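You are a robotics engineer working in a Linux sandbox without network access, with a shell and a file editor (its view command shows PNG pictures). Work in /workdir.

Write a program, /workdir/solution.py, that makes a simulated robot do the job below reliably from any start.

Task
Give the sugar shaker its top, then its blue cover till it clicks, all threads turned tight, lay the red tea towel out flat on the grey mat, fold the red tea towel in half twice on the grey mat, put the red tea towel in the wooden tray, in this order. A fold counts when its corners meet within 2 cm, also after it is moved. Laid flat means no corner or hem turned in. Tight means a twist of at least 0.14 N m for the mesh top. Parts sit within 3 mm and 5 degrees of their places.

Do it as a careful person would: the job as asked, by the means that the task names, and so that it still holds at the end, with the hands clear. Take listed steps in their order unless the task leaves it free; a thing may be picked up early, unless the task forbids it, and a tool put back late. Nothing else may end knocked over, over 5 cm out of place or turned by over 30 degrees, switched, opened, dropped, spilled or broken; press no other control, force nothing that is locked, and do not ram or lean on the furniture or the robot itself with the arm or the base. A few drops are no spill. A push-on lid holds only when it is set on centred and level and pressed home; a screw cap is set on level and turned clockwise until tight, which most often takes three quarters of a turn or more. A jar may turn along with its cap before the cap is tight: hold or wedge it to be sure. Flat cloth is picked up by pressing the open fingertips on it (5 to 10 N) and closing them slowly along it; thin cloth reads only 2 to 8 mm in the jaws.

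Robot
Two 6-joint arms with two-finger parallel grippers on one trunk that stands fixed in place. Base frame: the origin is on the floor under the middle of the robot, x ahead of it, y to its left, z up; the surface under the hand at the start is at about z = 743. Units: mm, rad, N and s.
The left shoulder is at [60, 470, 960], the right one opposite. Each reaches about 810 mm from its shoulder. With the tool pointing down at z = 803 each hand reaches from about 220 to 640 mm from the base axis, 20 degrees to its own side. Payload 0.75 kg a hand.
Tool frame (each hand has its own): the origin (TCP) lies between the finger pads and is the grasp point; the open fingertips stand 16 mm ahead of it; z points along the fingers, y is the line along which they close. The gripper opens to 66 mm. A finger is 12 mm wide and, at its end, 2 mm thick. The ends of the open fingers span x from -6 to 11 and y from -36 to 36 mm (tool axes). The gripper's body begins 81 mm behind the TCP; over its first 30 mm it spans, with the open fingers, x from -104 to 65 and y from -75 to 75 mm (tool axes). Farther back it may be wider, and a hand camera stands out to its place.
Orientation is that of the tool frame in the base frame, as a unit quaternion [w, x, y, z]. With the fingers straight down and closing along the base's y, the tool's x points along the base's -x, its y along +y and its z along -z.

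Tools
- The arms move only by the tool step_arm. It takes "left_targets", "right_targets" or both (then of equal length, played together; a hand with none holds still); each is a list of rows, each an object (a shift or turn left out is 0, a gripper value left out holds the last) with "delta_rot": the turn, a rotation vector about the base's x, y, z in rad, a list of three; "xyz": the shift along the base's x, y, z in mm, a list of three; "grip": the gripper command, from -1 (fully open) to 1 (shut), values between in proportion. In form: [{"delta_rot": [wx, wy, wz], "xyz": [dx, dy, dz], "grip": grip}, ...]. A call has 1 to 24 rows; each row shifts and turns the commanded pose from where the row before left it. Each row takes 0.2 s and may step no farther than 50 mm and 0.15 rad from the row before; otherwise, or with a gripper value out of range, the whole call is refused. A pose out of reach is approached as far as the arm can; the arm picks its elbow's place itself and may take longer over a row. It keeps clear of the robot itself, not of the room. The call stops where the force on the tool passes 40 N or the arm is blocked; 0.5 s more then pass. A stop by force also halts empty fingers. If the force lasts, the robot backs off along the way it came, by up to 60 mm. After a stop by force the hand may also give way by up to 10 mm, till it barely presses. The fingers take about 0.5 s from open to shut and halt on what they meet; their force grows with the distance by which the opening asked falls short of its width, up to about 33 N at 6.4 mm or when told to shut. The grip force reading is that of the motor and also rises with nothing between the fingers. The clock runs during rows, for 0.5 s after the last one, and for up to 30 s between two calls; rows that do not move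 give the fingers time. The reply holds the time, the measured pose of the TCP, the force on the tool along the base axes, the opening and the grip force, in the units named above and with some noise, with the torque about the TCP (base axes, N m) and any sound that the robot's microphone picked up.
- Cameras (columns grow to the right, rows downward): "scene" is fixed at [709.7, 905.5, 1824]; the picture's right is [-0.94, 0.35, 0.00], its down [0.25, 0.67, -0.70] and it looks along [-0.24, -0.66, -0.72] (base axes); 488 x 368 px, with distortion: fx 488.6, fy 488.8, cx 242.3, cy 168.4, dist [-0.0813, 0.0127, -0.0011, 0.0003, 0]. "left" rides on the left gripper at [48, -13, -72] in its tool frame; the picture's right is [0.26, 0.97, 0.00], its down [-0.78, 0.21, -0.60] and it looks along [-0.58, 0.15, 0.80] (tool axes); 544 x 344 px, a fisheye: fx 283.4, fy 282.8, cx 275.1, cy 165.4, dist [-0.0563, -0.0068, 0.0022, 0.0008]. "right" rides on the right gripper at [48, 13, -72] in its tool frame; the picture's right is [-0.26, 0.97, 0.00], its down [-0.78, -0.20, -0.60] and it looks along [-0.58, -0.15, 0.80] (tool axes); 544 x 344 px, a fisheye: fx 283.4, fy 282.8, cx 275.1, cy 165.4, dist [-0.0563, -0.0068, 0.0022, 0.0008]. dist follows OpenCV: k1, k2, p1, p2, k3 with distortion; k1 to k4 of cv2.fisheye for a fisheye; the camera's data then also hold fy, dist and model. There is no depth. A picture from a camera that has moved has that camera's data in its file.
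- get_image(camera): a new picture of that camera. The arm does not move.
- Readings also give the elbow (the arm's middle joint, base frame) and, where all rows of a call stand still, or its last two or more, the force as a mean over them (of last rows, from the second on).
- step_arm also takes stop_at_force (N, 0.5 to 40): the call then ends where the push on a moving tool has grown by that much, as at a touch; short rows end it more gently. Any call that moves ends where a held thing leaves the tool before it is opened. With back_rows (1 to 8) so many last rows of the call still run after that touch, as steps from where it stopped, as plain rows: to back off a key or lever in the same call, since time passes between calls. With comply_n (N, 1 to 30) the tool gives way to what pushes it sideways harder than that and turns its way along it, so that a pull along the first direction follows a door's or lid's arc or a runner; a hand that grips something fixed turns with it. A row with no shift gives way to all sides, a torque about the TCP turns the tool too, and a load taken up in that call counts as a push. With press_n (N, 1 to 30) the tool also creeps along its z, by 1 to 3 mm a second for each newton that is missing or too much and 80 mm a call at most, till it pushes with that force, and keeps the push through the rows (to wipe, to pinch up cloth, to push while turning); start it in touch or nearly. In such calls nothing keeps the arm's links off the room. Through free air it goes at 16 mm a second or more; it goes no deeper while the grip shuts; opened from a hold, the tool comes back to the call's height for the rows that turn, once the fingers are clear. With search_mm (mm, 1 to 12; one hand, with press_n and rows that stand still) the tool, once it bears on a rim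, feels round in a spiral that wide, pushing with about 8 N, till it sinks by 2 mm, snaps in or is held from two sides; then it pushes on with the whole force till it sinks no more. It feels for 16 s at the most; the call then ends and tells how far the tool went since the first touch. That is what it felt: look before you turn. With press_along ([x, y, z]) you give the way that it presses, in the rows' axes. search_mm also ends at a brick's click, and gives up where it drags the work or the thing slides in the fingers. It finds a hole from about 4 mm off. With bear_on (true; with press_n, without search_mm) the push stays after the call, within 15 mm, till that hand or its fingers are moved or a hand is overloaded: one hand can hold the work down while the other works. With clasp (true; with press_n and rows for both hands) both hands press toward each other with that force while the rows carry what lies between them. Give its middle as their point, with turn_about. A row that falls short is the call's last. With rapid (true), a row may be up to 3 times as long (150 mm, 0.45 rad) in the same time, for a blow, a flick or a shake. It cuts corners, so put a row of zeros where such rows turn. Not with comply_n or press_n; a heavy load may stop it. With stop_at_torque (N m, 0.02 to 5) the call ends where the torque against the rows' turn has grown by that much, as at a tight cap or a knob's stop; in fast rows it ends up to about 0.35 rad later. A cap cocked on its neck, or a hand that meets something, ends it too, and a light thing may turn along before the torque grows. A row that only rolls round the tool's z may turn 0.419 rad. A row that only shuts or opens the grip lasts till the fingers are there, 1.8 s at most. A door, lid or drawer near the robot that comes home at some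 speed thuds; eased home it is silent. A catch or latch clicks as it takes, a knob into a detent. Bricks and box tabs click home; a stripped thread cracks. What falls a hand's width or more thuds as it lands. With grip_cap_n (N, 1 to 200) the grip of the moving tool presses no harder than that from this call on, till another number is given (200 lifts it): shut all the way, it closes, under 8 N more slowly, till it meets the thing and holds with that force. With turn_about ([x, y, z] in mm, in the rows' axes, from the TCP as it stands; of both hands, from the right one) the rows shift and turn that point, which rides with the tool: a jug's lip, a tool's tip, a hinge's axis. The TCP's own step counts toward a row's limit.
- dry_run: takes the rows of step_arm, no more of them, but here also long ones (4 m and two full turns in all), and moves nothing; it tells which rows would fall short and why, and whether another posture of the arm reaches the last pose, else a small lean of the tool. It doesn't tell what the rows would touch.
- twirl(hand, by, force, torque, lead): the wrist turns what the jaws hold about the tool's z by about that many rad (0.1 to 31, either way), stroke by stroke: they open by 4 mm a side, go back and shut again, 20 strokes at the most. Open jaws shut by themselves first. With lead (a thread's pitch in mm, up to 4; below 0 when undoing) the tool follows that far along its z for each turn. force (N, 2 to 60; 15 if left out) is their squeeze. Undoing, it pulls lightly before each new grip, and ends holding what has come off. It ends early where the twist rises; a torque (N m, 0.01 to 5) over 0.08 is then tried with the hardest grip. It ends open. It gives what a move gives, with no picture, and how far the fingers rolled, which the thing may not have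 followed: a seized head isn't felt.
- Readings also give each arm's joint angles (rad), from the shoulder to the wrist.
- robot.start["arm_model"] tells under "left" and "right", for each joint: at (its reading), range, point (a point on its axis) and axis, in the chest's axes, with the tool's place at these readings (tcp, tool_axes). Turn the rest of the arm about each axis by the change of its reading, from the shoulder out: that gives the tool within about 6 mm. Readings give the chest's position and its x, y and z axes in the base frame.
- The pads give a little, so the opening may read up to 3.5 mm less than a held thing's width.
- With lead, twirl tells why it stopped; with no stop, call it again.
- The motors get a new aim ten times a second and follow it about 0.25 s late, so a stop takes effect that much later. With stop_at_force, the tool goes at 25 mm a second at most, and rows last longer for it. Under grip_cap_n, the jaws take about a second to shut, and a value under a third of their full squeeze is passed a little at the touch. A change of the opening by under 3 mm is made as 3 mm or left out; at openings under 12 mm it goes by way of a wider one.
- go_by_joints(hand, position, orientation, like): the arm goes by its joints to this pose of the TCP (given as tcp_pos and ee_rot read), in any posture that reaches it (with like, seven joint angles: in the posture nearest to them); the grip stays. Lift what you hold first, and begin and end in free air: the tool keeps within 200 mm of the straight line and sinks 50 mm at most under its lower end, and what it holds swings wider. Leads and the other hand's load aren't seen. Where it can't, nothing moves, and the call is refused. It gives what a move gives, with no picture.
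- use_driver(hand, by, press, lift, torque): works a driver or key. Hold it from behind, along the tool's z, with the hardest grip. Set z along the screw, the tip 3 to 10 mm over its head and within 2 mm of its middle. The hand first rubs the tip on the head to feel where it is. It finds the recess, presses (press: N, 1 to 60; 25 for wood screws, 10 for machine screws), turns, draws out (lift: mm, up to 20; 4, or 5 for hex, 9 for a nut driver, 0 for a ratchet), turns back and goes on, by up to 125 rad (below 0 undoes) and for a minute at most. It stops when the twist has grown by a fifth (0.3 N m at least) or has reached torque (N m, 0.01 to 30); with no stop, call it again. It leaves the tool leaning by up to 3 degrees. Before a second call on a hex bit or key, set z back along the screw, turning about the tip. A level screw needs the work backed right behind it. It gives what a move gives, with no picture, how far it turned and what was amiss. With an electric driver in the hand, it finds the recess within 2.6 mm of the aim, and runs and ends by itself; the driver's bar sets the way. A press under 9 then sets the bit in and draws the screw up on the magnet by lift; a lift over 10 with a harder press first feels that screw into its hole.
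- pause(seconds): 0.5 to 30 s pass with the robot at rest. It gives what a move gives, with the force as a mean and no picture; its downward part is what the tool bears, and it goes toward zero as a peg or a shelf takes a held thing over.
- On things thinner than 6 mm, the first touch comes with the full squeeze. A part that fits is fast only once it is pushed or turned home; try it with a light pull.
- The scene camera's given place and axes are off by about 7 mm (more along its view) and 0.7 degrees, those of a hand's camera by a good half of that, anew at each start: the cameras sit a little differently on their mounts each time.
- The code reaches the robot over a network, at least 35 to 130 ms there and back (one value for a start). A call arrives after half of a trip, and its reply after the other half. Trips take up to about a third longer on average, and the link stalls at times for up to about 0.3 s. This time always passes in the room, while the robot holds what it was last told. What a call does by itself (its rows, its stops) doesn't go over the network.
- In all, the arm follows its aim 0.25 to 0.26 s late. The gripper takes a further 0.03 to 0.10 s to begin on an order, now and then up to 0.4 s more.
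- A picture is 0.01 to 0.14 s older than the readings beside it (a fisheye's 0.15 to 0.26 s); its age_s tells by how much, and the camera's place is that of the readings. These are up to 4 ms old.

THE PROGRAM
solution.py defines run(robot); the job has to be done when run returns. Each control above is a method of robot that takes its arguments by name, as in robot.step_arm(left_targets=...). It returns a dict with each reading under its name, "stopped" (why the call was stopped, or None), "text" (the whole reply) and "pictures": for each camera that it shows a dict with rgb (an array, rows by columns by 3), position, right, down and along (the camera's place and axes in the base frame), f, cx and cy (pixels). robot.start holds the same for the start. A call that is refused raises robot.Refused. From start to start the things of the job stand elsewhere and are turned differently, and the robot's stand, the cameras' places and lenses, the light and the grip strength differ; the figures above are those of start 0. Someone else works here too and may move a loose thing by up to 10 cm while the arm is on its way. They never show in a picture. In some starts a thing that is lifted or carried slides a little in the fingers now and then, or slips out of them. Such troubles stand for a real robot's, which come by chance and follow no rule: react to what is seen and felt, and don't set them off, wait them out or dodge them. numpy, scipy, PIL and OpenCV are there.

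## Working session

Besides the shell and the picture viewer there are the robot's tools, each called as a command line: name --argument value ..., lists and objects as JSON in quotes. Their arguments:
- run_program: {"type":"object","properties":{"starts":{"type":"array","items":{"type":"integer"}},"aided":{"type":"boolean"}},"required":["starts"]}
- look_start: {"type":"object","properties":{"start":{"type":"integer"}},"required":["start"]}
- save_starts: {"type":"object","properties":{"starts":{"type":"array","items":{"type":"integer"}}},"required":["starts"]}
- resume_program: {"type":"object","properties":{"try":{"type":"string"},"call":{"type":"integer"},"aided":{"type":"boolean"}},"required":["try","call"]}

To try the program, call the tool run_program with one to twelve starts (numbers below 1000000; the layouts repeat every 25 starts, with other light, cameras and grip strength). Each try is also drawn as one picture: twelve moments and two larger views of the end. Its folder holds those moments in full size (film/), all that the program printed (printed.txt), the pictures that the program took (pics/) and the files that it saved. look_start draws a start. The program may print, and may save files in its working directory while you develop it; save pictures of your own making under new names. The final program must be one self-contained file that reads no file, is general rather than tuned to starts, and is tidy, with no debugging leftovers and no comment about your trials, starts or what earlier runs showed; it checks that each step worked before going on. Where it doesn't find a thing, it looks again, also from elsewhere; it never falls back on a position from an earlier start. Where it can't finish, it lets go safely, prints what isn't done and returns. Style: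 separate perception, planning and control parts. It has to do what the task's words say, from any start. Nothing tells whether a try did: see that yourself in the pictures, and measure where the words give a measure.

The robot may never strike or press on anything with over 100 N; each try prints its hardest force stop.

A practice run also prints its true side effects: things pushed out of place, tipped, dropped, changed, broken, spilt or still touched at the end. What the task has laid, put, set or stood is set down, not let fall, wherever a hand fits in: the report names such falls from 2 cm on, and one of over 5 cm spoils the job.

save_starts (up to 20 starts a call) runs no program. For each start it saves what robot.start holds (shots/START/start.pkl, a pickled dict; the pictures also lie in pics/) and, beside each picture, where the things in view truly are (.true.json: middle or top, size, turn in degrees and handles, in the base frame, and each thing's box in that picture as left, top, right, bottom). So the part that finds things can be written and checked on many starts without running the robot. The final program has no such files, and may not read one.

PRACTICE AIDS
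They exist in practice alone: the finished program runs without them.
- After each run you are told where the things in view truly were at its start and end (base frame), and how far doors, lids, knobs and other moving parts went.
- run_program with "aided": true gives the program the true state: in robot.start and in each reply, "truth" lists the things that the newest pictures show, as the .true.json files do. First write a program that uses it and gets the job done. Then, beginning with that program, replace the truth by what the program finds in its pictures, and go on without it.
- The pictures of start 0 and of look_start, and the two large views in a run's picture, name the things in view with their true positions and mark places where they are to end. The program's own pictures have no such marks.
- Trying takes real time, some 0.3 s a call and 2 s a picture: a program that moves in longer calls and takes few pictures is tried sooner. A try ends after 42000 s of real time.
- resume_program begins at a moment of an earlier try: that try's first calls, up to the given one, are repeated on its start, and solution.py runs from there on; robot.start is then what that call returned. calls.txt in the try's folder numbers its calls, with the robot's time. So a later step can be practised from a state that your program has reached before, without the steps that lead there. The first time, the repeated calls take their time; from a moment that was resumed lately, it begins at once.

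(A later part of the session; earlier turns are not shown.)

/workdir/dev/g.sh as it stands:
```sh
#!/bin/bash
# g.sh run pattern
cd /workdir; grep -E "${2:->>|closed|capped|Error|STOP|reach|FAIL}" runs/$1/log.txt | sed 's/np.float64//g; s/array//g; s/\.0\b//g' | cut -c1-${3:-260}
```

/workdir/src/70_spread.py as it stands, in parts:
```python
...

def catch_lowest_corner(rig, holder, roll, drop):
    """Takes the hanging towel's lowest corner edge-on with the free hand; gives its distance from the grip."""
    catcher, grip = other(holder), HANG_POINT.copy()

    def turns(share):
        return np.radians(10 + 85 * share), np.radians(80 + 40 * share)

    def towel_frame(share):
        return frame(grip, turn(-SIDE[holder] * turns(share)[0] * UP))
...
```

run_program --starts '[0,1,2,3,4,5,6,7,8,10,13,19]' --aided true

```text
start 0: the program ran to its end; ended at 223 s after 133 calls; force stops 0; side effects: none; picture: runs/040_start0/film.png
truly, at the start (base frame, mm): shaker can middle [610.0, -385.0, 781.0], turned -101.0 degrees; mesh top middle [704.0, -457.0, 750.0], turned -82.0 degrees; blue cover middle [725.0, 241.0, 746.0], turned -55.0 degrees; red tea towel middle [428.0, 341.0, 762.0], its own corners [[390.0, 315.0, 742.0], [424.0, 227.0, 741.0], [496.0, 242.0, 770.0], [512.0, 443.0, 741.0]], 26% lying open; grey mat top [443.0, -60.0, 743.0], turned -90.0 degrees; linen tray top [399.0, -454.0, 745.0], turned -86.0 degrees; wooden tray middle [399.0, -454.0, 752.0], turned -86.0 degrees
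truly, at the end (base frame, mm): shaker can middle [610.0, -385.0, 781.0], turned -101.0 degrees; mesh top middle [704.0, -457.0, 750.0], turned -82.0 degrees; blue cover middle [725.0, 241.0, 746.0], turned -55.0 degrees; red tea towel middle [374.0, -30.0, 746.0], its own corners [[444.0, -232.0, 744.0], [447.0, -237.0, 746.0], [437.0, 174.0, 744.0], [406.0, 181.0, 744.0]], 50% lying open; grey mat top [443.0, -60.0, 743.0], turned -90.0 degrees; linen tray top [399.0, -454.0, 745.0], turned -86.0 degrees; wooden tray middle [399.0, -454.0, 752.0], turned -86.0 degrees
EXC Failure('the first fold did not come out square')

start 1: the program ran to its end; ended at 277 s after 167 calls; force stops 1, the hardest at 40 N; side effects: red towel is still touched; picture: runs/040_start1/film.png
truly, at the start (base frame, mm): shaker can middle [684.0, -273.0, 781.0], turned -67.0 degrees; mesh top middle [651.0, -395.0, 750.0], turned -125.0 degrees; blue cover middle [712.0, 243.0, 746.0], turned -71.0 degrees; red tea towel middle [428.0, 441.0, 762.0], its own corners [[390.0, 416.0, 742.0], [424.0, 328.0, 741.0], [496.0, 342.0, 770.0], [512.0, 543.0, 741.0]], 26% lying open; grey mat top [443.0, 40.0, 743.0], turned -90.0 degrees; linen tray top [411.0, -356.0, 745.0], turned -89.0 degrees; tea towel middle [68.0, 1048.0, 913.0], its own corners [[-46.0, 881.0, 911.0], [-41.0, 883.0, 913.0], [-43.0, 890.0, 914.0], [-42.0, 894.0, 916.0]], 26% lying open; wooden tray middle [411.0, -356.0, 752.0], turned -89.0 degrees
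truly, at the end (base frame, mm): shaker can middle [684.0, -273.0, 781.0], turned -67.0 degrees; mesh top middle [651.0, -395.0, 750.0], turned -125.0 degrees; blue cover middle [712.0, 243.0, 746.0], turned -71.0 degrees; red tea towel middle [412.0, 24.0, 745.0], its own corners [[264.0, -147.0, 744.0], [538.0, -178.0, 754.0], [568.0, 221.0, 744.0], [285.0, 223.0, 744.0]], 96% lying open; grey mat top [443.0, 40.0, 743.0], turned -90.0 degrees; linen tray top [411.0, -356.0, 745.0], turned -89.0 degrees; wooden tray middle [411.0, -356.0, 752.0], turned -89.0 degrees
EXC Failure('the fingers closed without the towel')

start 2: the program ran to its end; ended at 139 s after 92 calls; force stops 0; side effects: red towel is still touched; picture: runs/040_start2/film.png
truly, at the start (base frame, mm): shaker can middle [715.0, -313.0, 781.0], turned -80.0 degrees; mesh top middle [632.0, -450.0, 750.0], turned -73.0 degrees; blue cover middle [704.0, 202.0, 746.0], turned -128.0 degrees; red tea towel middle [428.0, 341.0, 762.0], its own corners [[390.0, 315.0, 742.0], [424.0, 227.0, 741.0], [496.0, 242.0, 770.0], [512.0, 443.0, 741.0]], 26% lying open; grey mat top [443.0, -60.0, 743.0], turned -90.0 degrees; linen tray top [414.0, -475.0, 745.0], turned -89.0 degrees; wooden tray middle [414.0, -475.0, 752.0], turned -89.0 degrees; tea towel middle [68.0, 948.0, 913.0], its own corners [[-46.0, 781.0, 911.0], [-41.0, 783.0, 913.0], [-42.0, 790.0, 914.0], [-42.0, 794.0, 916.0]], 26% lying open
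truly, at the end (base frame, mm): shaker can middle [715.0, -313.0, 781.0], turned -80.0 degrees; mesh top middle [632.0, -450.0, 750.0], turned -73.0 degrees; blue cover middle [704.0, 202.0, 746.0], turned -128.0 degrees; red tea towel middle [410.0, 154.0, 891.0], its own corners [[328.0, 123.0, 748.0], [391.0, 209.0, 763.0], [393.0, 187.0, 1112.0], [342.0, 208.0, 881.0]], 13% lying open; grey mat top [443.0, -60.0, 743.0], turned -90.0 degrees; linen tray top [414.0, -475.0, 745.0], turned -89.0 degrees
EXC Failure('the towel slipped out of the fingers')

start 3: the program ran to its end; ended at 224 s after 145 calls; force stops 0; side effects: red towel is still touched; picture: runs/040_start3/film.png
truly, at the start (base frame, mm): shaker can middle [628.0, -389.0, 781.0], turned -90.0 degrees; mesh top middle [660.0, -480.0, 750.0], turned -121.0 degrees; blue cover middle [703.0, 241.0, 746.0], turned -70.0 degrees; red tea towel middle [428.0, 341.0, 762.0], its own corners [[390.0, 315.0, 742.0], [424.0, 227.0, 741.0], [496.0, 242.0, 770.0], [512.0, 443.0, 741.0]], 26% lying open; grey mat top [443.0, -60.0, 743.0], turned -90.0 degrees; linen tray top [422.0, -446.0, 745.0], turned -89.0 degrees; tea towel middle [68.0, 948.0, 913.0], its own corners [[-46.0, 781.0, 911.0], [-41.0, 783.0, 913.0], [-42.0, 790.0, 914.0], [-42.0, 794.0, 916.0]], 26% lying open; wooden tray middle [422.0, -446.0, 752.0], turned -89.0 degrees
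truly, at the end (base frame, mm): shaker can middle [628.0, -389.0, 781.0], turned -90.0 degrees; mesh top middle [660.0, -480.0, 750.0], turned -121.0 degrees; blue cover middle [703.0, 241.0, 746.0], turned -70.0 degrees; red tea towel middle [412.0, -38.0, 745.0], its own corners [[280.0, -232.0, 744.0], [554.0, -229.0, 744.0], [552.0, 173.0, 744.0], [272.0, 145.0, 745.0]], 96% lying open; grey mat top [443.0, -60.0, 743.0], turned -90.0 degrees; linen tray top [422.0, -446.0, 745.0], turned -89.0 degrees; wooden tray middle [422.0, -446.0, 752.0], turned -89.0 degrees
EXC Failure('the fingers closed without the towel')

start 4: the program ran to its end; ended at 253 s after 155 calls; force stops 0; side effects: none; picture: runs/040_start4/film.png
truly, at the start (base frame, mm): shaker can middle [657.0, -384.0, 781.0], turned -100.0 degrees; mesh top middle [618.0, -460.0, 750.0], turned -96.0 degrees; blue cover middle [580.0, 264.0, 746.0], turned -94.0 degrees; red tea towel middle [428.0, 341.0, 762.0], its own corners [[390.0, 315.0, 742.0], [424.0, 227.0, 741.0], [496.0, 242.0, 770.0], [512.0, 443.0, 741.0]], 26% lying open; grey mat top [443.0, -60.0, 743.0], turned -90.0 degrees; linen tray top [414.0, -473.0, 745.0], turned -92.0 degrees; wooden tray middle [414.0, -473.0, 752.0], turned -92.0 degrees
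truly, at the end (base frame, mm): shaker can middle [657.0, -384.0, 781.0], turned -100.0 degrees; mesh top middle [618.0, -460.0, 750.0], turned -96.0 degrees; blue cover middle [580.0, 264.0, 746.0], turned -94.0 degrees; red tea towel middle [383.0, -41.0, 746.0], its own corners [[447.0, -247.0, 744.0], [447.0, -246.0, 745.0], [446.0, 167.0, 747.0], [440.0, 169.0, 744.0]], 50% lying open; grey mat top [443.0, -60.0, 743.0], turned -90.0 degrees; linen tray top [414.0, -473.0, 745.0], turned -92.0 degrees; wooden tray middle [414.0, -473.0, 752.0], turned -92.0 degrees
EXC Failure('the first fold did not come out square')

start 5: the program ran to its end; ended at 239 s after 148 calls; force stops 0; side effects: red towel is still touched; picture: runs/040_start5/film.png
truly, at the start (base frame, mm): shaker can middle [658.0, -365.0, 781.0], turned -97.0 degrees; mesh top middle [626.0, -483.0, 750.0], turned -113.0 degrees; blue cover middle [661.0, 194.0, 746.0], turned -85.0 degrees; red tea towel middle [428.0, 341.0, 762.0], its own corners [[390.0, 316.0, 742.0], [424.0, 228.0, 741.0], [496.0, 242.0, 770.0], [512.0, 443.0, 741.0]], 26% lying open; grey mat top [443.0, -60.0, 743.0], turned -90.0 degrees; linen tray top [414.0, -457.0, 745.0], turned -94.0 degrees; tea towel middle [68.0, 948.0, 913.0], its own corners [[-46.0, 781.0, 911.0], [-41.0, 783.0, 913.0], [-42.0, 790.0, 914.0], [-42.0, 794.0, 916.0]], 26% lying open; wooden tray middle [414.0, -457.0, 752.0], turned -94.0 degrees
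truly, at the end (base frame, mm): shaker can middle [658.0, -365.0, 781.0], turned -97.0 degrees; mesh top middle [626.0, -483.0, 750.0], turned -113.0 degrees; blue cover middle [661.0, 194.0, 746.0], turned -85.0 degrees; red tea towel middle [375.0, -158.0, 833.0], its own corners [[402.0, -197.0, 1054.0], [405.0, -215.0, 794.0], [369.0, -12.0, 755.0], [444.0, -68.0, 744.0]], 20% lying open; grey mat top [443.0, -60.0, 743.0], turned -90.0 degrees; linen tray top [414.0, -457.0, 745.0], turned -94.0 degrees; wooden tray middle [414.0, -457.0, 752.0], turned -94.0 degrees
EXC Failure('the towel slipped out of the fingers')

start 6: the program ran to its end; ended at 201 s after 128 calls; force stops 0; side effects: none; picture: runs/040_start6/film.png
truly, at the start (base frame, mm): shaker can middle [650.0, -357.0, 781.0], turned -68.0 degrees; mesh top middle [637.0, -458.0, 750.0], turned -71.0 degrees; blue cover middle [563.0, 267.0, 746.0], turned -122.0 degrees; red tea towel middle [428.0, 341.0, 762.0], its own corners [[390.0, 315.0, 742.0], [424.0, 227.0, 741.0], [496.0, 242.0, 770.0], [512.0, 443.0, 741.0]], 26% lying open; grey mat top [443.0, -60.0, 743.0], turned -90.0 degrees; linen tray top [409.0, -456.0, 745.0], turned -93.0 degrees; wooden tray middle [409.0, -456.0, 752.0], turned -93.0 degrees
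truly, at the end (base frame, mm): shaker can middle [650.0, -357.0, 781.0], turned -68.0 degrees; mesh top middle [637.0, -458.0, 750.0], turned -71.0 degrees; blue cover middle [563.0, 267.0, 746.0], turned -122.0 degrees; red tea towel middle [420.0, -28.0, 745.0], its own corners [[563.0, -216.0, 757.0], [290.0, -232.0, 744.0], [289.0, 167.0, 747.0], [561.0, 174.0, 744.0]], 92% lying open; grey mat top [443.0, -60.0, 743.0], turned -90.0 degrees; linen tray top [409.0, -456.0, 745.0], turned -93.0 degrees; wooden tray middle [409.0, -456.0, 752.0], turned -93.0 degrees
EXC Failure('the towel did not come to lie flat')

start 7: the program ran to its end; ended at 347 s after 211 calls; force stops 0; side effects: red towel is still touched; picture: runs/040_start7/film.png
truly, at the start (base frame, mm): shaker can middle [717.0, -346.0, 781.0], turned -123.0 degrees; mesh top middle [654.0, -431.0, 750.0], turned -84.0 degrees; blue cover middle [570.0, 299.0, 746.0], turned -76.0 degrees; red tea towel middle [428.0, 341.0, 762.0], its own corners [[390.0, 315.0, 742.0], [424.0, 227.0, 741.0], [496.0, 242.0, 770.0], [512.0, 443.0, 741.0]], 26% lying open; grey mat top [443.0, -60.0, 743.0], turned -90.0 degrees; linen tray top [402.0, -469.0, 745.0], turned -86.0 degrees; wooden tray middle [402.0, -469.0, 752.0], turned -86.0 degrees
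truly, at the end (base frame, mm): shaker can middle [717.0, -346.0, 781.0], turned -123.0 degrees; mesh top middle [654.0, -431.0, 750.0], turned -84.0 degrees; blue cover middle [570.0, 299.0, 746.0], turned -76.0 degrees; red tea towel middle [359.0, -163.0, 836.0], its own corners [[405.0, -216.0, 950.0], [343.0, -228.0, 783.0], [310.0, -2.0, 744.0], [443.0, -109.0, 744.0]], 20% lying open; grey mat top [443.0, -60.0, 743.0], turned -90.0 degrees; linen tray top [402.0, -469.0, 745.0], turned -86.0 degrees; wooden tray middle [402.0, -469.0, 752.0], turned -86.0 degrees
EXC Failure('the towel slipped out of the fingers')

start 8: the program ran to its end; ended at 328 s after 187 calls; force stops 0; side effects: none; picture: runs/040_start8/film.png
truly, at the start (base frame, mm): shaker can middle [701.0, -293.0, 781.0], turned -64.0 degrees; mesh top middle [611.0, -383.0, 750.0], turned -90.0 degrees; blue cover middle [599.0, 270.0, 746.0], turned -71.0 degrees; red tea towel middle [428.0, 341.0, 762.0], its own corners [[390.0, 316.0, 742.0], [424.0, 228.0, 741.0], [496.0, 242.0, 770.0], [512.0, 443.0, 741.0]], 26% lying open; grey mat top [443.0, -60.0, 743.0], turned -90.0 degrees; linen tray top [403.0, -449.0, 745.0], turned -90.0 degrees; tea towel middle [68.0, 948.0, 913.0], its own corners [[-46.0, 781.0, 911.0], [-41.0, 783.0, 913.0], [-42.0, 790.0, 914.0], [-42.0, 794.0, 916.0]], 26% lying open; wooden tray middle [403.0, -449.0, 752.0], turned -90.0 degrees
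truly, at the end (base frame, mm): shaker can middle [701.0, -293.0, 781.0], turned -64.0 degrees; mesh top middle [611.0, -383.0, 750.0], turned -90.0 degrees; blue cover middle [599.0, 270.0, 746.0], turned -71.0 degrees; red tea towel middle [405.0, -457.0, 753.0], its own corners [[301.0, -397.0, 757.0], [326.0, -403.0, 757.0], [342.0, -377.0, 746.0], [296.0, -428.0, 760.0]], 26% lying open; grey mat top [443.0, -60.0, 743.0], turned -90.0 degrees; linen tray top [403.0, -449.0, 745.0], turned -90.0 degrees; wooden tray middle [403.0, -449.0, 752.0], turned -90.0 degrees

start 10: the program ran to its end; ended at 285 s after 165 calls; force stops 0; side effects: none; picture: runs/040_start10/film.png
truly, at the start (base frame, mm): shaker can middle [689.0, -367.0, 781.0], turned -113.0 degrees; mesh top middle [706.0, -465.0, 750.0], turned -90.0 degrees; blue cover middle [607.0, 295.0, 746.0], turned -61.0 degrees; red tea towel middle [428.0, 341.0, 762.0], its own corners [[390.0, 315.0, 742.0], [424.0, 227.0, 741.0], [496.0, 242.0, 770.0], [512.0, 443.0, 741.0]], 26% lying open; grey mat top [443.0, -60.0, 743.0], turned -90.0 degrees; linen tray top [408.0, -473.0, 745.0], turned -100.0 degrees; wooden tray middle [408.0, -473.0, 752.0], turned -100.0 degrees
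truly, at the end (base frame, mm): shaker can middle [689.0, -367.0, 781.0], turned -113.0 degrees; mesh top middle [706.0, -465.0, 750.0], turned -90.0 degrees; blue cover middle [607.0, 295.0, 746.0], turned -61.0 degrees; red tea towel middle [377.0, -40.0, 746.0], its own corners [[424.0, -250.0, 748.0], [429.0, -247.0, 744.0], [446.0, 164.0, 744.0], [447.0, 163.0, 745.0]], 50% lying open; grey mat top [443.0, -60.0, 743.0], turned -90.0 degrees; linen tray top [408.0, -473.0, 745.0], turned -100.0 degrees; wooden tray middle [408.0, -473.0, 752.0], turned -100.0 degrees
EXC Failure('the first fold did not come out square')

start 13: the program ran to its end; ended at 183 s after 121 calls; force stops 0; side effects: red towel is still touched; picture: runs/040_start13/film.png
truly, at the start (base frame, mm): shaker can middle [654.0, -432.0, 781.0], turned -89.0 degrees; mesh top middle [772.0, -417.0, 750.0], turned -102.0 degrees; blue cover middle [660.0, 257.0, 746.0], turned -61.0 degrees; red tea towel middle [478.0, 291.0, 762.0], its own corners [[440.0, 265.0, 742.0], [474.0, 177.0, 741.0], [546.0, 192.0, 770.0], [562.0, 393.0, 741.0]], 26% lying open; grey mat top [493.0, -110.0, 743.0], turned -90.0 degrees; linen tray top [463.0, -532.0, 745.0], turned -91.0 degrees; wooden tray middle [463.0, -532.0, 752.0], turned -91.0 degrees
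truly, at the end (base frame, mm): shaker can middle [654.0, -432.0, 781.0], turned -89.0 degrees; mesh top middle [772.0, -417.0, 750.0], turned -102.0 degrees; blue cover middle [660.0, 257.0, 746.0], turned -61.0 degrees; red tea towel middle [381.0, 0.0, 750.0], its own corners [[327.0, -248.0, 764.0], [476.0, -49.0, 745.0], [347.0, 250.0, 745.0], [560.0, 60.0, 747.0]], 59% lying open; grey mat top [493.0, -110.0, 743.0], turned -90.0 degrees; linen tray top [463.0, -532.0, 745.0], turned -91.0 degrees; wooden tray middle [463.0, -532.0, 752.0], turned -91.0 degrees
EXC Failure('the fingers closed without the towel')

start 19: the program ran to its end; ended at 299 s after 190 calls; force stops 0; side effects: none; picture: runs/040_start19/film.png
truly, at the start (base frame, mm): shaker can middle [636.0, -298.0, 781.0], turned -121.0 degrees; mesh top middle [736.0, -350.0, 750.0], turned -62.0 degrees; blue cover middle [707.0, 240.0, 746.0], turned -79.0 degrees; red tea towel middle [428.0, 441.0, 762.0], its own corners [[390.0, 415.0, 742.0], [424.0, 327.0, 741.0], [496.0, 342.0, 770.0], [512.0, 543.0, 741.0]], 26% lying open; grey mat top [443.0, 40.0, 743.0], turned -90.0 degrees; linen tray top [423.0, -376.0, 745.0], turned -89.0 degrees; wooden tray middle [423.0, -376.0, 752.0], turned -89.0 degrees; tea towel middle [68.0, 1048.0, 913.0], its own corners [[-46.0, 881.0, 911.0], [-41.0, 883.0, 913.0], [-42.0, 890.0, 914.0], [-42.0, 894.0, 916.0]], 26% lying open
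truly, at the end (base frame, mm): shaker can middle [636.0, -298.0, 781.0], turned -121.0 degrees; mesh top middle [736.0, -350.0, 750.0], turned -62.0 degrees; blue cover middle [707.0, 240.0, 746.0], turned -79.0 degrees; red tea towel middle [406.0, -89.0, 755.0], its own corners [[333.0, -49.0, 744.0], [402.0, -99.0, 746.0], [242.0, -62.0, 741.0], [312.0, -39.0, 744.0]], 27% lying open; grey mat top [443.0, 40.0, 743.0], turned -90.0 degrees; linen tray top [423.0, -376.0, 745.0], turned -89.0 degrees; wooden tray middle [423.0, -376.0, 752.0], turned -89.0 degrees
EXC Failure('the folded towel does not lie square')
```

```bash
cd /workdir; for s in 0 1 2 3 4 5; do echo "== $s"; dev/g.sh 040_start$s '>>|STOP' 330 | sed 's/>> //; s/catch_lowest_corner/catch/'; done
```

```text
== 0
[39 55s] < pinch aim [([444, 352, 745])] lean [0] l:w3.9 tip[446 352 745] c0@75
[58 86s] < catch span 302 l:w3.5 tip[ 390    0 1213] c2@48 r:w2 tip[342  19 929] c0@24
[80 124s] < catch span 489 l:w2 tip[392 -10 841] c2@26 r:w2 tip[ 390    0 1305] c0@19
[85 138s] < lay_diagonal TRUE [[278, -241, 769], [475, -83, 747], [279, 252, 762], [501, 98, 744]] [253, 390, 271, 407] top 787 open 0.59 pairs [253. 271.] spread 494.1
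[86 138s] < flaps {'left': ([475, -85], 6), 'right': ([499, 96], 5)} {'left': 0.42, 'right': 0.02}
[90 144s] < flaps {'left': ([477, -83], 1), 'right': ([500, 98], 6)} {'left': 0.42, 'right': 0.06}
[100 158s] < pinch aim [([453, -66, 745])] lean [0] l:w2 tip[279 227 762] c2@25 r:w2.3 tip[446 -53 745] c1@17
[115 185s] SURVEY 114887 [([557, 173], 6), ([565, -237], 2), ([289, 158], 1), ([288, -239], 3)] [[269, 278], [411, 397]] TRUE [[285, -240, 749], [566, -237, 744], [559, 175, 744], [286, 140, 744]] [281, 413, 275, 381] top 761 open 0.94 pairs [281. 275.] spread 497.9
[115 185s] FLAT
[123 202s] < pinch aim [([423, 152, 745]), ([ 426, -225,  745])] lean [0, 0] l:w2.3 tip[423 150 746] c3@91 r:w2 tip[ 427 -225  744] c0@120
[133 223s] SURVEY 44021 [([435, 172], 13), ([448, -236], 2), ([305, 140], 5), ([305, -236], 3)] [[134, 143], [409, 376]] TRUE [[444, -231, 744], [447, -236, 746], [436, 174, 744], [405, 181, 744]] [6, 411, 32, 415] top 764 open 0.5 pairs [ 6. 32.] spread 420
    c = fold_lengthwise(rig, c); note('STRIP')
== 1
[36 46s]    . step_arm {'press_n': 7, 'press_along': [0, 0, -1]} [12] 28.8s l p[446.6, 451.6, 758.2] F[-0.7, -0.1, 5.5] M[-0.06, -0.06, 0.02] w11.2 g3.2 stopped in row 7 (left hand): the held thing left the tool; the commanded pose is now the measured one STOP:stopped in row 7 (left hand): the held thing left the tool; the comma
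[39 53s] < pinch aim [([434, 461, 745])] lean [0] l:w4.8 tip[434 462 742] c0@75
[59 86s] < catch span 322 l:w2.4 tip[ 391    0 1209] c2@64 r:w2 tip[460  33 913] c0@25
[81 124s] < catch span 477 l:w2 tip[342  -2 855] c2@27 r:w1.6 tip[ 390    0 1312] c0@21
[86 138s] < lay_diagonal TRUE [[280, -200, 759], [416, 36, 748], [279, 299, 765], [492, 130, 745]] [273, 297, 273, 393] top 787 open 0.49 pairs [273. 273.] spread 500.1
[87 138s] < flaps {'left': ([450, 5], 2), 'right': ([489, 129], 8)} {'left': 0.29, 'right': 0.32}
[91 143s] < flaps {'left': ([454, 0], 1), 'right': ([491, 128], 4)} {'left': 0.34, 'right': 0.21}
[113 180s] < catch span 478 l:w1.6 tip[366  40 855] c2@31 r:w1.6 tip[ 390    0 1308] c0@20
[118 194s] < lay_diagonal TRUE [[281, -195, 758], [400, 39, 749], [280, 304, 760], [498, 133, 746]] [264, 291, 277, 394] top 785 open 0.49 pairs [264. 277.] spread 500.1
[119 194s] < flaps {'left': ([434, 8], 2), 'right': ([496, 134], 6)} {'left': 0.4, 'right': 0.19}
[123 199s] < flaps {'left': ([441, 5], 2), 'right': ([498, 136], 5)} {'left': 0.51, 'right': 0.15}
[133 215s] < pinch FAILED the fingers closed without the towel
[145 237s] < pinch aim [([432,  38, 745])] lean [0.4] l:w1.6 tip[277 274 766] c2@31 r:w2.4 tip[438  53 749] c1@23
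[147 243s]    . step_arm  [24, 24] 15.1s l p[245.2, 182.5, 1059.3] F[-3.2, 4.7, -3.7] M[-0.19, -0.04, 0.04] w1.6 g29.9 r p[260, -147.9, 1057] F[-3.2, -7.3, -4.7] M[0.14, -0.01, -0.05] w2 g8.8 stops so far: 1, the hardest at 40 N stopped in row 7 (right hand): the force on the tool passed its limit at 40 N (the readings are from 
[161 265s] SURVEY 113505 [([566, 229], 9), ([553, -164], 9), ([286, 237], 4), ([272, -174], 5)] [[280, 281], [393, 412]] TRUE [[271, -173, 744], [551, -162, 754], [567, 230, 744], [283, 239, 745]] [280, 393, 284, 413] top 756 open 0.98 pairs [280. 284.] spread 500.8
[167 277s] < pinch FAILED the fingers closed without the towel
    c = spread_towel(rig); note('FLAT')
== 2
[39 50s] < pinch aim [([439, 354, 745])] lean [0] l:w3.8 tip[442 352 742] c0@75
[58 81s] < catch span 315 l:w3.8 tip[ 390    0 1211] c2@85 r:w1.7 tip[327  13 919] c0@33
[90 132s] < catch span 481 l:w1.7 tip[423 -82 851] c2@13 r:w1.7 tip[ 389   -2 1316] c0@31
[92 139s]    . step_arm  [3, 3] 7.2s l p[392.2, 179, 1124] F[-1.2, -0.1, -1.7] M[-0.1, -0.1, 0.04] w1.7 g31.1 r p[394.5, -184.4, 1119.3] F[-1, -0.7, -1] M[0.01, -0.17, 0] w0 g24 stopped in row 3 (right hand): the held thing left the tool; the commanded pose is now the measured one STOP:stopped in row 3 (right hand): the held thi
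    c = spread_towel(rig); note('FLAT')
== 3
[41 52s] < pinch aim [([444, 351, 745])] lean [0] l:w4.5 tip[444 349 745] c0@76
[60 83s] < catch span 314 l:w3.9 tip[ 389    0 1206] c2@85 r:w1.5 tip[350  69 922] c0@34
[82 120s] < catch span 485 l:w1.8 tip[428   9 844] c2@21 r:w1.5 tip[ 390    0 1307] c0@35
[87 135s] < lay_diagonal TRUE [[273, -224, 800], [481, -94, 744], [276, 246, 758], [501, 71, 744]] [252, 398, 285, 378] top 800 open 0.59 pairs [252. 285.] spread 472.9
[88 135s] < flaps {'left': ([481, -93], 12), 'right': ([498, 69], 3)} {'left': 0.44, 'right': 0.02}
[92 141s] < flaps {'left': ([480, -94], 3), 'right': ([498, 71], 2)} {'left': 0.45, 'right': 0.08}
[100 153s] < pinch FAILED the fingers closed without the towel
[110 168s] < pinch FAILED the fingers closed without the towel
[122 184s] < pinch aim [([463, -76, 745])] lean [0] l:w1.8 tip[276 226 760] c2@19 r:w1.8 tip[460 -65 745] c1@15
[138 212s] SURVEY 115913 [([549, 170], 6), ([555, -218], 10), ([275, 163], 4), ([280, -252], 1)] [[274, 276], [388, 415]] TRUE [[280, -251, 744], [555, -218, 744], [550, 172, 744], [272, 164, 748]] [277, 391, 278, 416] top 755 open 0.97 pairs [277. 278.] spread 503
[145 224s] < pinch FAILED the fingers closed without the towel
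    c = spread_towel(rig); note('FLAT')
== 4
[39 51s] < pinch aim [([440, 352, 745])] lean [0] l:w4.2 tip[440 350 744] c0@78
[58 83s] < catch span 310 l:w4.2 tip[ 389   -1 1207] c2@64 r:w2 tip[332  28 922] c0@19
[80 124s] < catch span 457 l:w2 tip[415 -32 870] c2@64 r:w2 tip[ 389    0 1310] c0@16
[85 137s] < lay_diagonal TRUE [[274, -232, 765], [508, -121, 744], [322, 251, 743], [438, 135, 744]] [260, 417, 164, 403] top 781 open 0.6 pairs [260. 164.] spread 486.9
[86 137s] < flaps {'left': ([509, -125], 5), 'right': ([436, 134], 12)} {'left': 0.47, 'right': 0.02}
[90 142s] < flaps {'left': ([507, -120], 3), 'right': ([433, 135], 9)} {'left': 0.4, 'right': 0.03}
[100 156s] < pinch aim [([487, -99, 745])] lean [0] l:w2 tip[276 218 763] c2@57 r:w2.4 tip[482 -82 743] c1@18
[117 185s] SURVEY 101000 [([528, 162], 2), ([564, -234], 3), ([348, 180], 6), ([289, -225], 2)] [[182, 274], [397, 409]] TRUE [[288, -224, 744], [565, -234, 744], [517, 175, 744], [344, 182, 754]] [277, 413, 173, 411] top 776 open 0.85 pairs [277. 173.] spread 472
[125 197s] < pinch aim [([349, 151, 745]), ([ 298, -197,  745])] lean [0, 0] l:w2.4 tip[343 133 745] c3@24 r:w2.2 tip[ 298 -179  744] c0@14
[138 218s] SURVEY 116016 [([553, 173], 2), ([545, -241], 2), ([276, 170], 3), ([275, -236], 1)] [[277, 270], [414, 406]] TRUE [[273, -235, 744], [547, -239, 744], [555, 174, 746], [273, 172, 749]] [274, 414, 282, 408] top 757 open 0.97 pairs [274. 282.] spread 497.6
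[138 218s] FLAT
[146 234s] < pinch aim [([415, 158, 745]), ([ 410, -225,  745])] lean [0, 0] l:w2.4 tip[415 157 745] c3@121 r:w2.2 tip[ 412 -221  744] c1@122
[155 253s] SURVEY 44883 [([442, 165], 2), ([444, -248], 3), ([305, 151], 13), ([315, -238], 1)] [[138, 129], [413, 389]] TRUE [[443, -247, 744], [443, -246, 745], [442, 166, 747], [436, 168, 744]] [1, 413, 7, 416] top 769 open 0.5 pairs [1. 7.] spread 416.1
    c = fold_lengthwise(rig, c); note('STRIP')
== 5
[40 56s] < pinch aim [([439, 354, 745])] lean [0] l:w2.4 tip[441 351 742] c0@60
[59 87s] < catch span 311 l:w2.2 tip[ 390   -1 1211] c2@63 r:w1.8 tip[387  31 916] c0@33
[81 123s] < catch span 470 l:w2 tip[392  -4 856] c2@25 r:w1.3 tip[ 389    0 1308] c0@23
[86 138s] < lay_diagonal TRUE [[275, -234, 783], [345, 12, 744], [275, 249, 766], [496, 97, 744]] [260, 248, 269, 401] top 792 open 0.49 pairs [260. 269.] spread 484.3
[87 138s] < flaps {'left': ([417, -46], 2), 'right': ([495, 91], 3)} {'left': 0, 'right': 0.48}
[91 144s] < flaps {'left': ([427, -30], 1), 'right': ([493, 94], 8)} {'left': 0, 'right': 0.43}
[102 159s] < pinch aim [([476,  79, 745])] lean [0] l:w9.9 tip[472  66 745] c3@26 r:w1.3 tip[ 276 -221  761] c0@27
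[117 184s] SURVEY 118005 [([552, 179], 2), ([577, -228], 10), ([281, 168], 5), ([302, -246], 2)] [[272, 275], [408, 415]] TRUE [[576, -229, 744], [301, -244, 744], [279, 169, 748], [552, 179, 744]] [275, 415, 273, 410] top 753 open 0.99 pairs [275. 273.] spread 497.4
[125 200s] < pinch aim [([289, 145, 745]), ([ 309, -223,  745])] lean [0, 0] l:w2.2 tip[289 131 745] c2@12 r:w2 tip[ 307 -206  745] c1@14
[137 220s] SURVEY 107453 [([528, 177], 2), ([544, -234], 7), ([284, 173], 5), ([267, -208], 2)] [[244, 278], [412, 381]] TRUE [[544, -234, 744], [266, -208, 744], [295, 172, 754], [529, 178, 744]] [279, 382, 234, 413] top 764 open 0.9 pairs [279. 234.] spread 477.2
[146 234s] < pinch aim [([521, 154, 745]), ([ 536, -211,  745])] lean [0, 0] l:w9.7 tip[523 139 745] c3@24 r:w7.5 tip[ 537 -198  745] c0@12
[148 239s]    . step_arm  [24, 24] 8.0s l p[386.3, 122.2, 1065.7] F[-6, 6.9, -4.9] M[-0.1, -0.08, -0.02] w0 g0.2 r p[390.1, -194.6, 1068.1] F[-2.4, -1.8, -2.8] M[0.05, -0.06, -0.01] w7.3 g31.3 stopped in row 1 (left hand): the held thing left the tool; the commanded pose is now the measured one STOP:stopped in row 1 (left hand):
    c = spread_towel(rig); note('FLAT')
```

```bash
cd /workdir; for s in 6 7 8 10 13 19; do echo "== $s"; dev/g.sh 040_start$s '>>|STOP' 330 | sed 's/>> //; s/catch_lowest_corner/catch/'; done
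```

```text
== 6
[39 57s] < pinch aim [([438, 356, 745])] lean [0] l:w2.6 tip[443 354 744] c0@74
[69 104s] < catch span 340 l:w2.6 tip[ 389    0 1208] c2@96 r:w1.6 tip[443  69 894] c0@20
[91 141s] < catch span 491 l:w2.2 tip[413 -97 842] c2@23 r:w1.6 tip[ 389    0 1309] c0@18
[96 154s] < lay_diagonal TRUE [[280, -229, 781], [385, 7, 744], [277, 227, 741], [458, 129, 744]] [262, 245, 205, 403] top 785 open 0.38 pairs [262. 205.] spread 458.7
[97 154s] < flaps {'right': ([458, 124], 1)} {'left': 0, 'right': 0.3}
[101 160s] < flaps {'right': ([457, 127], 0)} {'left': 0, 'right': 0.42}
[112 175s] < pinch aim [([440, 104, 745])] lean [0] l:w1.9 tip[439  87 746] c3@18 r:w1.6 tip[ 280 -225  763] c0@18
[128 201s] SURVEY 109518 [([556, 177], 5), ([568, -212], 1), ([288, 166], 2), ([291, -230], 3)] [[268, 278], [389, 396]] TRUE [[563, -212, 757], [290, -230, 744], [286, 168, 747], [558, 177, 744]] [274, 399, 272, 390] top 766 open 0.92 pairs [274. 272.] spread 488.1
    c = spread_towel(rig); note('FLAT')
== 7
[39 52s] < pinch aim [([444, 356, 745])] lean [0] l:w4.5 tip[446 354 741] c0@69
[58 83s] < catch span 311 l:w3.3 tip[ 391    0 1208] c2@78 r:w1.5 tip[334  40 922] c0@32
[91 135s] < catch span 463 l:w2.4 tip[343 -16 867] c2@25 r:w1.5 tip[ 391   -1 1311] c0@28
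[96 149s] < lay_diagonal TRUE [[280, -236, 782], [493, -107, 744], [282, 242, 750], [481, 87, 744]] [252, 409, 252, 383] top 798 open 0.53 pairs [252. 252.] spread 480.1
[97 149s] < flaps {} {'left': 0, 'right': 0}
[101 154s] < flaps {'left': ([494, -106], 3), 'right': ([479, 87], 3)} {'left': 0.06, 'right': 0.37}
[123 190s] < catch span 474 l:w2.4 tip[ 389    0 1307] c2@18 r:w1.8 tip[353   0 855] c0@27
[128 204s] < lay_diagonal TRUE [[281, -244, 775], [407, -142, 746], [281, 247, 751], [350, -6, 746]] [165, 409, 263, 250] top 787 open 0.38 pairs [165. 263.] spread 492.6
[129 204s] < flaps {} {'left': 0, 'right': 0}
[133 209s] < flaps {'left': ([455, -130], 1)} {'left': 0.35, 'right': 0}
[155 245s] < catch span 480 l:w2.4 tip[404  45 853] c2@25 r:w1.8 tip[ 391   -1 1312] c0@20
[160 259s] < lay_diagonal TRUE [[282, -238, 778], [500, -95, 744], [282, 254, 762], [477, 101, 744]] [263, 413, 248, 394] top 784 open 0.59 pairs [263. 248.] spread 493.3
[161 259s] < flaps {'right': ([444, 120], 90)} {'left': 0, 'right': 0}
[165 264s] < flaps {'left': ([500, -95], 2), 'right': ([474, 100], 5)} {'left': 0.04, 'right': 0.37}
[190 310s] < catch span 492 l:w2.1 tip[ 390    0 1312] c2@21 r:w1.8 tip[383 131 913] c0@63
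[195 324s] < lay_diagonal TRUE [[301, -252, 770], [481, -98, 744], [284, 250, 760], [458, 75, 744]] [238, 401, 247, 365] top 782 open 0.52 pairs [238. 247.] spread 503.3
[196 324s] < flaps {} {'left': 0, 'right': 0}
[200 329s] < flaps {'left': ([482, -122], 6), 'right': ([449, 63], 3)} {'left': 0.03, 'right': 0.52}
[210 343s] < pinch aim [([431,  45, 745])] lean [0] l:w10.5 tip[431  30 744] c3@25 r:w1.8 tip[ 283 -225  764] c0@33
[211 347s]    . step_arm  [12, 12] 20.5s l p[377.4, 130.9, 1016.6] F[-0.8, 2.1, -1.6] M[-0.14, -0.06, -0.13] w0 g25.8 r p[383.9, -223.8, 1019.1] F[-3.3, -2.6, -1.6] M[0.06, -0.14, -0.04] w1.8 g33.4 stopped in row 11 (left hand): the held thing left the tool; the commanded pose is now the measured one STOP:stopped in row 11 (left
    c = spread_towel(rig); note('FLAT')
== 8
[39 54s] < pinch aim [([441, 354, 745])] lean [0] l:w4.2 tip[443 353 743] c0@75
[58 86s] < catch span 316 l:w4 tip[ 390    0 1209] c2@46 r:w1.9 tip[372  26 913] c0@33
[80 125s] < catch span 484 l:w1.7 tip[397 -36 847] c2@27 r:w1.7 tip[ 392    2 1304] c0@32
[85 139s] < lay_diagonal TRUE [[273, -228, 796], [472, -90, 744], [276, 244, 741], [504, 69, 744]] [248, 388, 287, 381] top 801 open 0.58 pairs [248. 287.] spread 476.2
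[86 139s] < flaps {'left': ([473, -90], 6), 'right': ([502, 67], 3)} {'left': 0.48, 'right': 0}
[90 144s] < flaps {'left': ([471, -90], 2), 'right': ([501, 68], 1)} {'left': 0.49, 'right': 0.08}
[100 163s] < pinch aim [([449, -70, 745])] lean [0] l:w1.7 tip[274 225 761] c2@28 r:w2.9 tip[446 -53 745] c1@19
[116 192s] SURVEY 118397 [([546, 172], 3), ([556, -242], 2), ([270, 160], 7), ([277, -249], 3)] [[276, 280], [414, 410]] TRUE [[275, -248, 744], [557, -242, 744], [547, 174, 744], [268, 161, 754]] [282, 417, 279, 410] top 754 open 0.98 pairs [282. 279.] spread 502.9
[116 192s] FLAT
[124 210s] < pinch aim [([409, 153, 745]), ([ 416, -232,  745])] lean [0, 0] l:w2.5 tip[410 152 745] c3@120 r:w2.3 tip[ 417 -230  745] c0@122
[133 224s] SURVEY 47544 [([443, 173], 3), ([447, -242], 3), ([309, 162], 11), ([302, -237], 3)] [[134, 145], [415, 399]] TRUE [[440, -242, 746], [443, -243, 748], [443, 173, 746], [439, 170, 744]] [4, 417, 5, 413] top 753 open 0.51 pairs [4. 5.] spread 417
[133 224s] STRIP
[143 246s] < pinch aim [([331, -35, 745])] lean [0] r:w4.4 tip[334 -34 745] c0@218
[152 256s] < take_strip_middle r:w3.6 tip[375 -33 752] c3@199TRUE [[429, -228, 746], [432, -229, 748], [433, 160, 746], [429, 157, 744]] [4, 390, 5, 386] top 775 open 0.48 pairs [4. 5.] spread 390
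[163 277s] SURVEY 31347 [([502, -110], 3), ([509, -246], 9), ([294, -129], 5), ([304, -263], 10)] [[209, 205], [137, 135]] TRUE [[294, -133, 744], [299, -129, 744], [291, -129, 749], [291, -135, 745]] [6, 9, 7, 4] top 760 open 0.26 pairs [6. 7.] spread 10
[163 277s] PACKET
[168 284s] < find_tray [ 400. -447.  745.] 0 true [ 400.5 -447.2  752. ] -90
[176 303s] < pinch aim [([ 491, -178,  745])] lean [0] r:w4.2 tip[ 495 -175  748] c2@174
[187 328s] SURVEY 30006 [([493, -379], 1), ([506, -520], 4), ([303, -393], 5), ([310, -533], 3)] [[190, 197], [142, 140]] TRUE [[298, -395, 757], [323, -401, 757], [339, -375, 746], [293, -426, 760]] [26, 32, 70, 32] top 788 open 0.26 pairs [26. 70.] spread 70.1
[187 328s] TRAY
== 10
[41 58s] < pinch aim [([442, 357, 745])] lean [0] l:w3 tip[448 356 742] c0@67
[60 93s] < catch span 322 l:w3 tip[ 388    0 1209] c2@74 r:w2.1 tip[372  70 911] c0@24
[92 144s] < catch span 479 l:w1.5 tip[367 -42 848] c2@17 r:w2.1 tip[ 388   -2 1314] c0@15
[97 157s] < lay_diagonal TRUE [[278, -229, 781], [512, -91, 744], [278, 237, 774], [487, 85, 744]] [274, 405, 261, 380] top 786 open 0.57 pairs [274. 261.] spread 467.1
[98 157s] < flaps {'left': ([512, -94], 10), 'right': ([485, 83], 9)} {'left': 0.13, 'right': 0.29}
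[102 162s] < flaps {'left': ([512, -93], 3), 'right': ([486, 85], 2)} {'left': 0.08, 'right': 0.24}
[112 180s] < pinch aim [([464,  67, 745])] lean [0] l:w2.4 tip[460  49 745] c3@20 r:w2.1 tip[ 279 -228  764] c0@17
[126 204s] SURVEY 113910 [([562, 179], 4), ([587, -223], 5), ([286, 165], 4), ([322, -246], 1)] [[276, 266], [403, 413]] TRUE [[576, -227, 762], [321, -246, 744], [284, 167, 744], [564, 180, 744]] [256, 415, 281, 408] top 765 open 0.96 pairs [256. 281.] spread 491.6
[134 220s] < pinch aim [([294, 138, 745]), ([ 327, -218,  745])] lean [0, 0] l:w2.4 tip[300 113 745] c2@17 r:w2.4 tip[ 327 -193  745] c1@10
[147 241s] SURVEY 115083 [([554, 161], 5), ([545, -248], 6), ([280, 171], 2), ([277, -227], 1)] [[274, 269], [410, 398]] TRUE [[546, -249, 744], [277, -228, 745], [277, 171, 749], [557, 162, 744]] [270, 400, 280, 412] top 757 open 0.98 pairs [270. 280.] spread 499.7
[147 241s] FLAT
[156 265s] < pinch aim [([416, 153, 745]), ([ 412, -224,  745])] lean [0, 0] l:w2.7 tip[418 151 745] c3@125 r:w2.4 tip[ 411 -223  745] c0@83
[165 284s] SURVEY 43776 [([446, 166], 5), ([431, -245], 1), ([308, 163], 4), ([312, -230], 8)] [[138, 120], [412, 393]] TRUE [[427, -246, 748], [432, -243, 744], [446, 167, 744], [447, 166, 745]] [7, 411, 2, 414] top 763 open 0.5 pairs [7. 2.] spread 414.6
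    c = fold_lengthwise(rig, c); note('STRIP')
== 13
[39 55s] < pinch aim [([497, 300, 745])] lean [0] l:w3.9 tip[498 300 743] c0@63
[58 85s] < catch span 314 l:w3.3 tip[ 389    0 1210] c2@33 r:w1.8 tip[343  47 919] c0@31
[80 122s] < catch span 480 l:w1.8 tip[403 -48 852] c2@24 r:w1.5 tip[ 389    0 1309] c0@21
[85 136s] < lay_diagonal TRUE [[324, -249, 764], [478, -49, 746], [327, 248, 757], [550, 86, 745]] [253, 334, 276, 405] top 790 open 0.56 pairs [253. 276.] spread 498.1
[86 136s] < flaps {'left': ([496, -14], 2), 'right': ([548, 87], 11)} {'left': 0.14, 'right': 0.26}
[90 141s] < flaps {'left': ([474, -54], 0), 'right': ([548, 85], 6)} {'left': 0.12, 'right': 0.31}
[98 152s] < pinch FAILED the fingers closed without the towel
[108 166s] < pinch FAILED the fingers closed without the towel
[121 183s] < pinch FAILED the fingers closed without the towel
    c = spread_towel(rig); note('FLAT')
== 19
[39 50s] < pinch aim [([451, 472, 745])] lean [0] l:w8.5 tip[452 473 746] c0@90
[59 83s] < catch span 311 l:w3.2 tip[ 390    0 1208] c3@122 r:w1.8 tip[380 -22 918] c0@37
[81 119s] < catch span 470 l:w1.8 tip[469 -43 864] c2@25 r:w1.8 tip[ 389    0 1310] c0@34
[86 133s] < lay_diagonal TRUE [[274, -182, 795], [466, -46, 744], [272, 283, 765], [488, 128, 744]] [241, 384, 267, 381] top 796 open 0.55 pairs [241. 267.] spread 467
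[87 133s] < flaps {'left': ([467, -47], 6), 'right': ([485, 126], 5)} {'left': 0, 'right': 0.35}
[91 138s] < flaps {'left': ([465, -48], 3), 'right': ([486, 126], 2)} {'left': 0.1, 'right': 0.42}
[99 150s] < pinch FAILED the fingers closed without the towel
[109 166s] < pinch FAILED the fingers closed without the towel
[122 188s] < pinch aim [([471, 114, 745])] lean [0] l:w2 tip[468 105 746] c3@17 r:w1.8 tip[ 273 -182  761] c0@34
[138 213s] SURVEY 117589 [([548, 238], 3), ([586, -160], 7), ([274, 219], 2), ([310, -192], 2)] [[275, 278], [400, 412]] TRUE [[584, -160, 747], [308, -192, 744], [273, 218, 744], [550, 240, 744]] [278, 413, 278, 402] top 757 open 0.98 pairs [278. 278.] spread 496.1
[138 213s] FLAT
[149 235s] < pinch aim [([412, 215, 745]), ([ 446, -163,  745])] lean [0, 0] l:w2.5 tip[414 212 746] c3@123 r:w2.5 tip[ 448 -161  744] c0@122
[158 250s] SURVEY 46525 [([434, 223], 6), ([440, -189], 5), ([297, 214], 2), ([301, -185], 4)] [[137, 140], [412, 399]] TRUE [[439, -190, 745], [437, -189, 744], [434, 224, 744], [437, 222, 745]] [2, 414, 4, 413] top 755 open 0.51 pairs [2. 4.] spread 415
[158 250s] STRIP
[169 267s] < pinch aim [([325,  15, 745])] lean [0] r:w4.2 tip[326  14 746] c0@208
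[178 278s] < take_strip_middle r:w6.8 tip[364  12 747] c0@173TRUE [[425, -149, 746], [424, -150, 744], [413, 206, 744], [418, 196, 745]] [2, 357, 11, 346] top 781 open 0.43 pairs [ 2. 11.] spread 357.1
[190 298s] SURVEY 31635 [([513, -8], 2), ([515, -112], 8), ([242, -68], 2), ([288, -130], 2)] [[278, 227], [104, 77]] TRUE [[328, -48, 744], [398, -98, 746], [237, -62, 741], [307, -38, 744]] [85, 164, 74, 23] top 783 open 0.27 pairs [85. 74.] spread 164.3
    c = fold_across(rig, c); note('PACKET')
```

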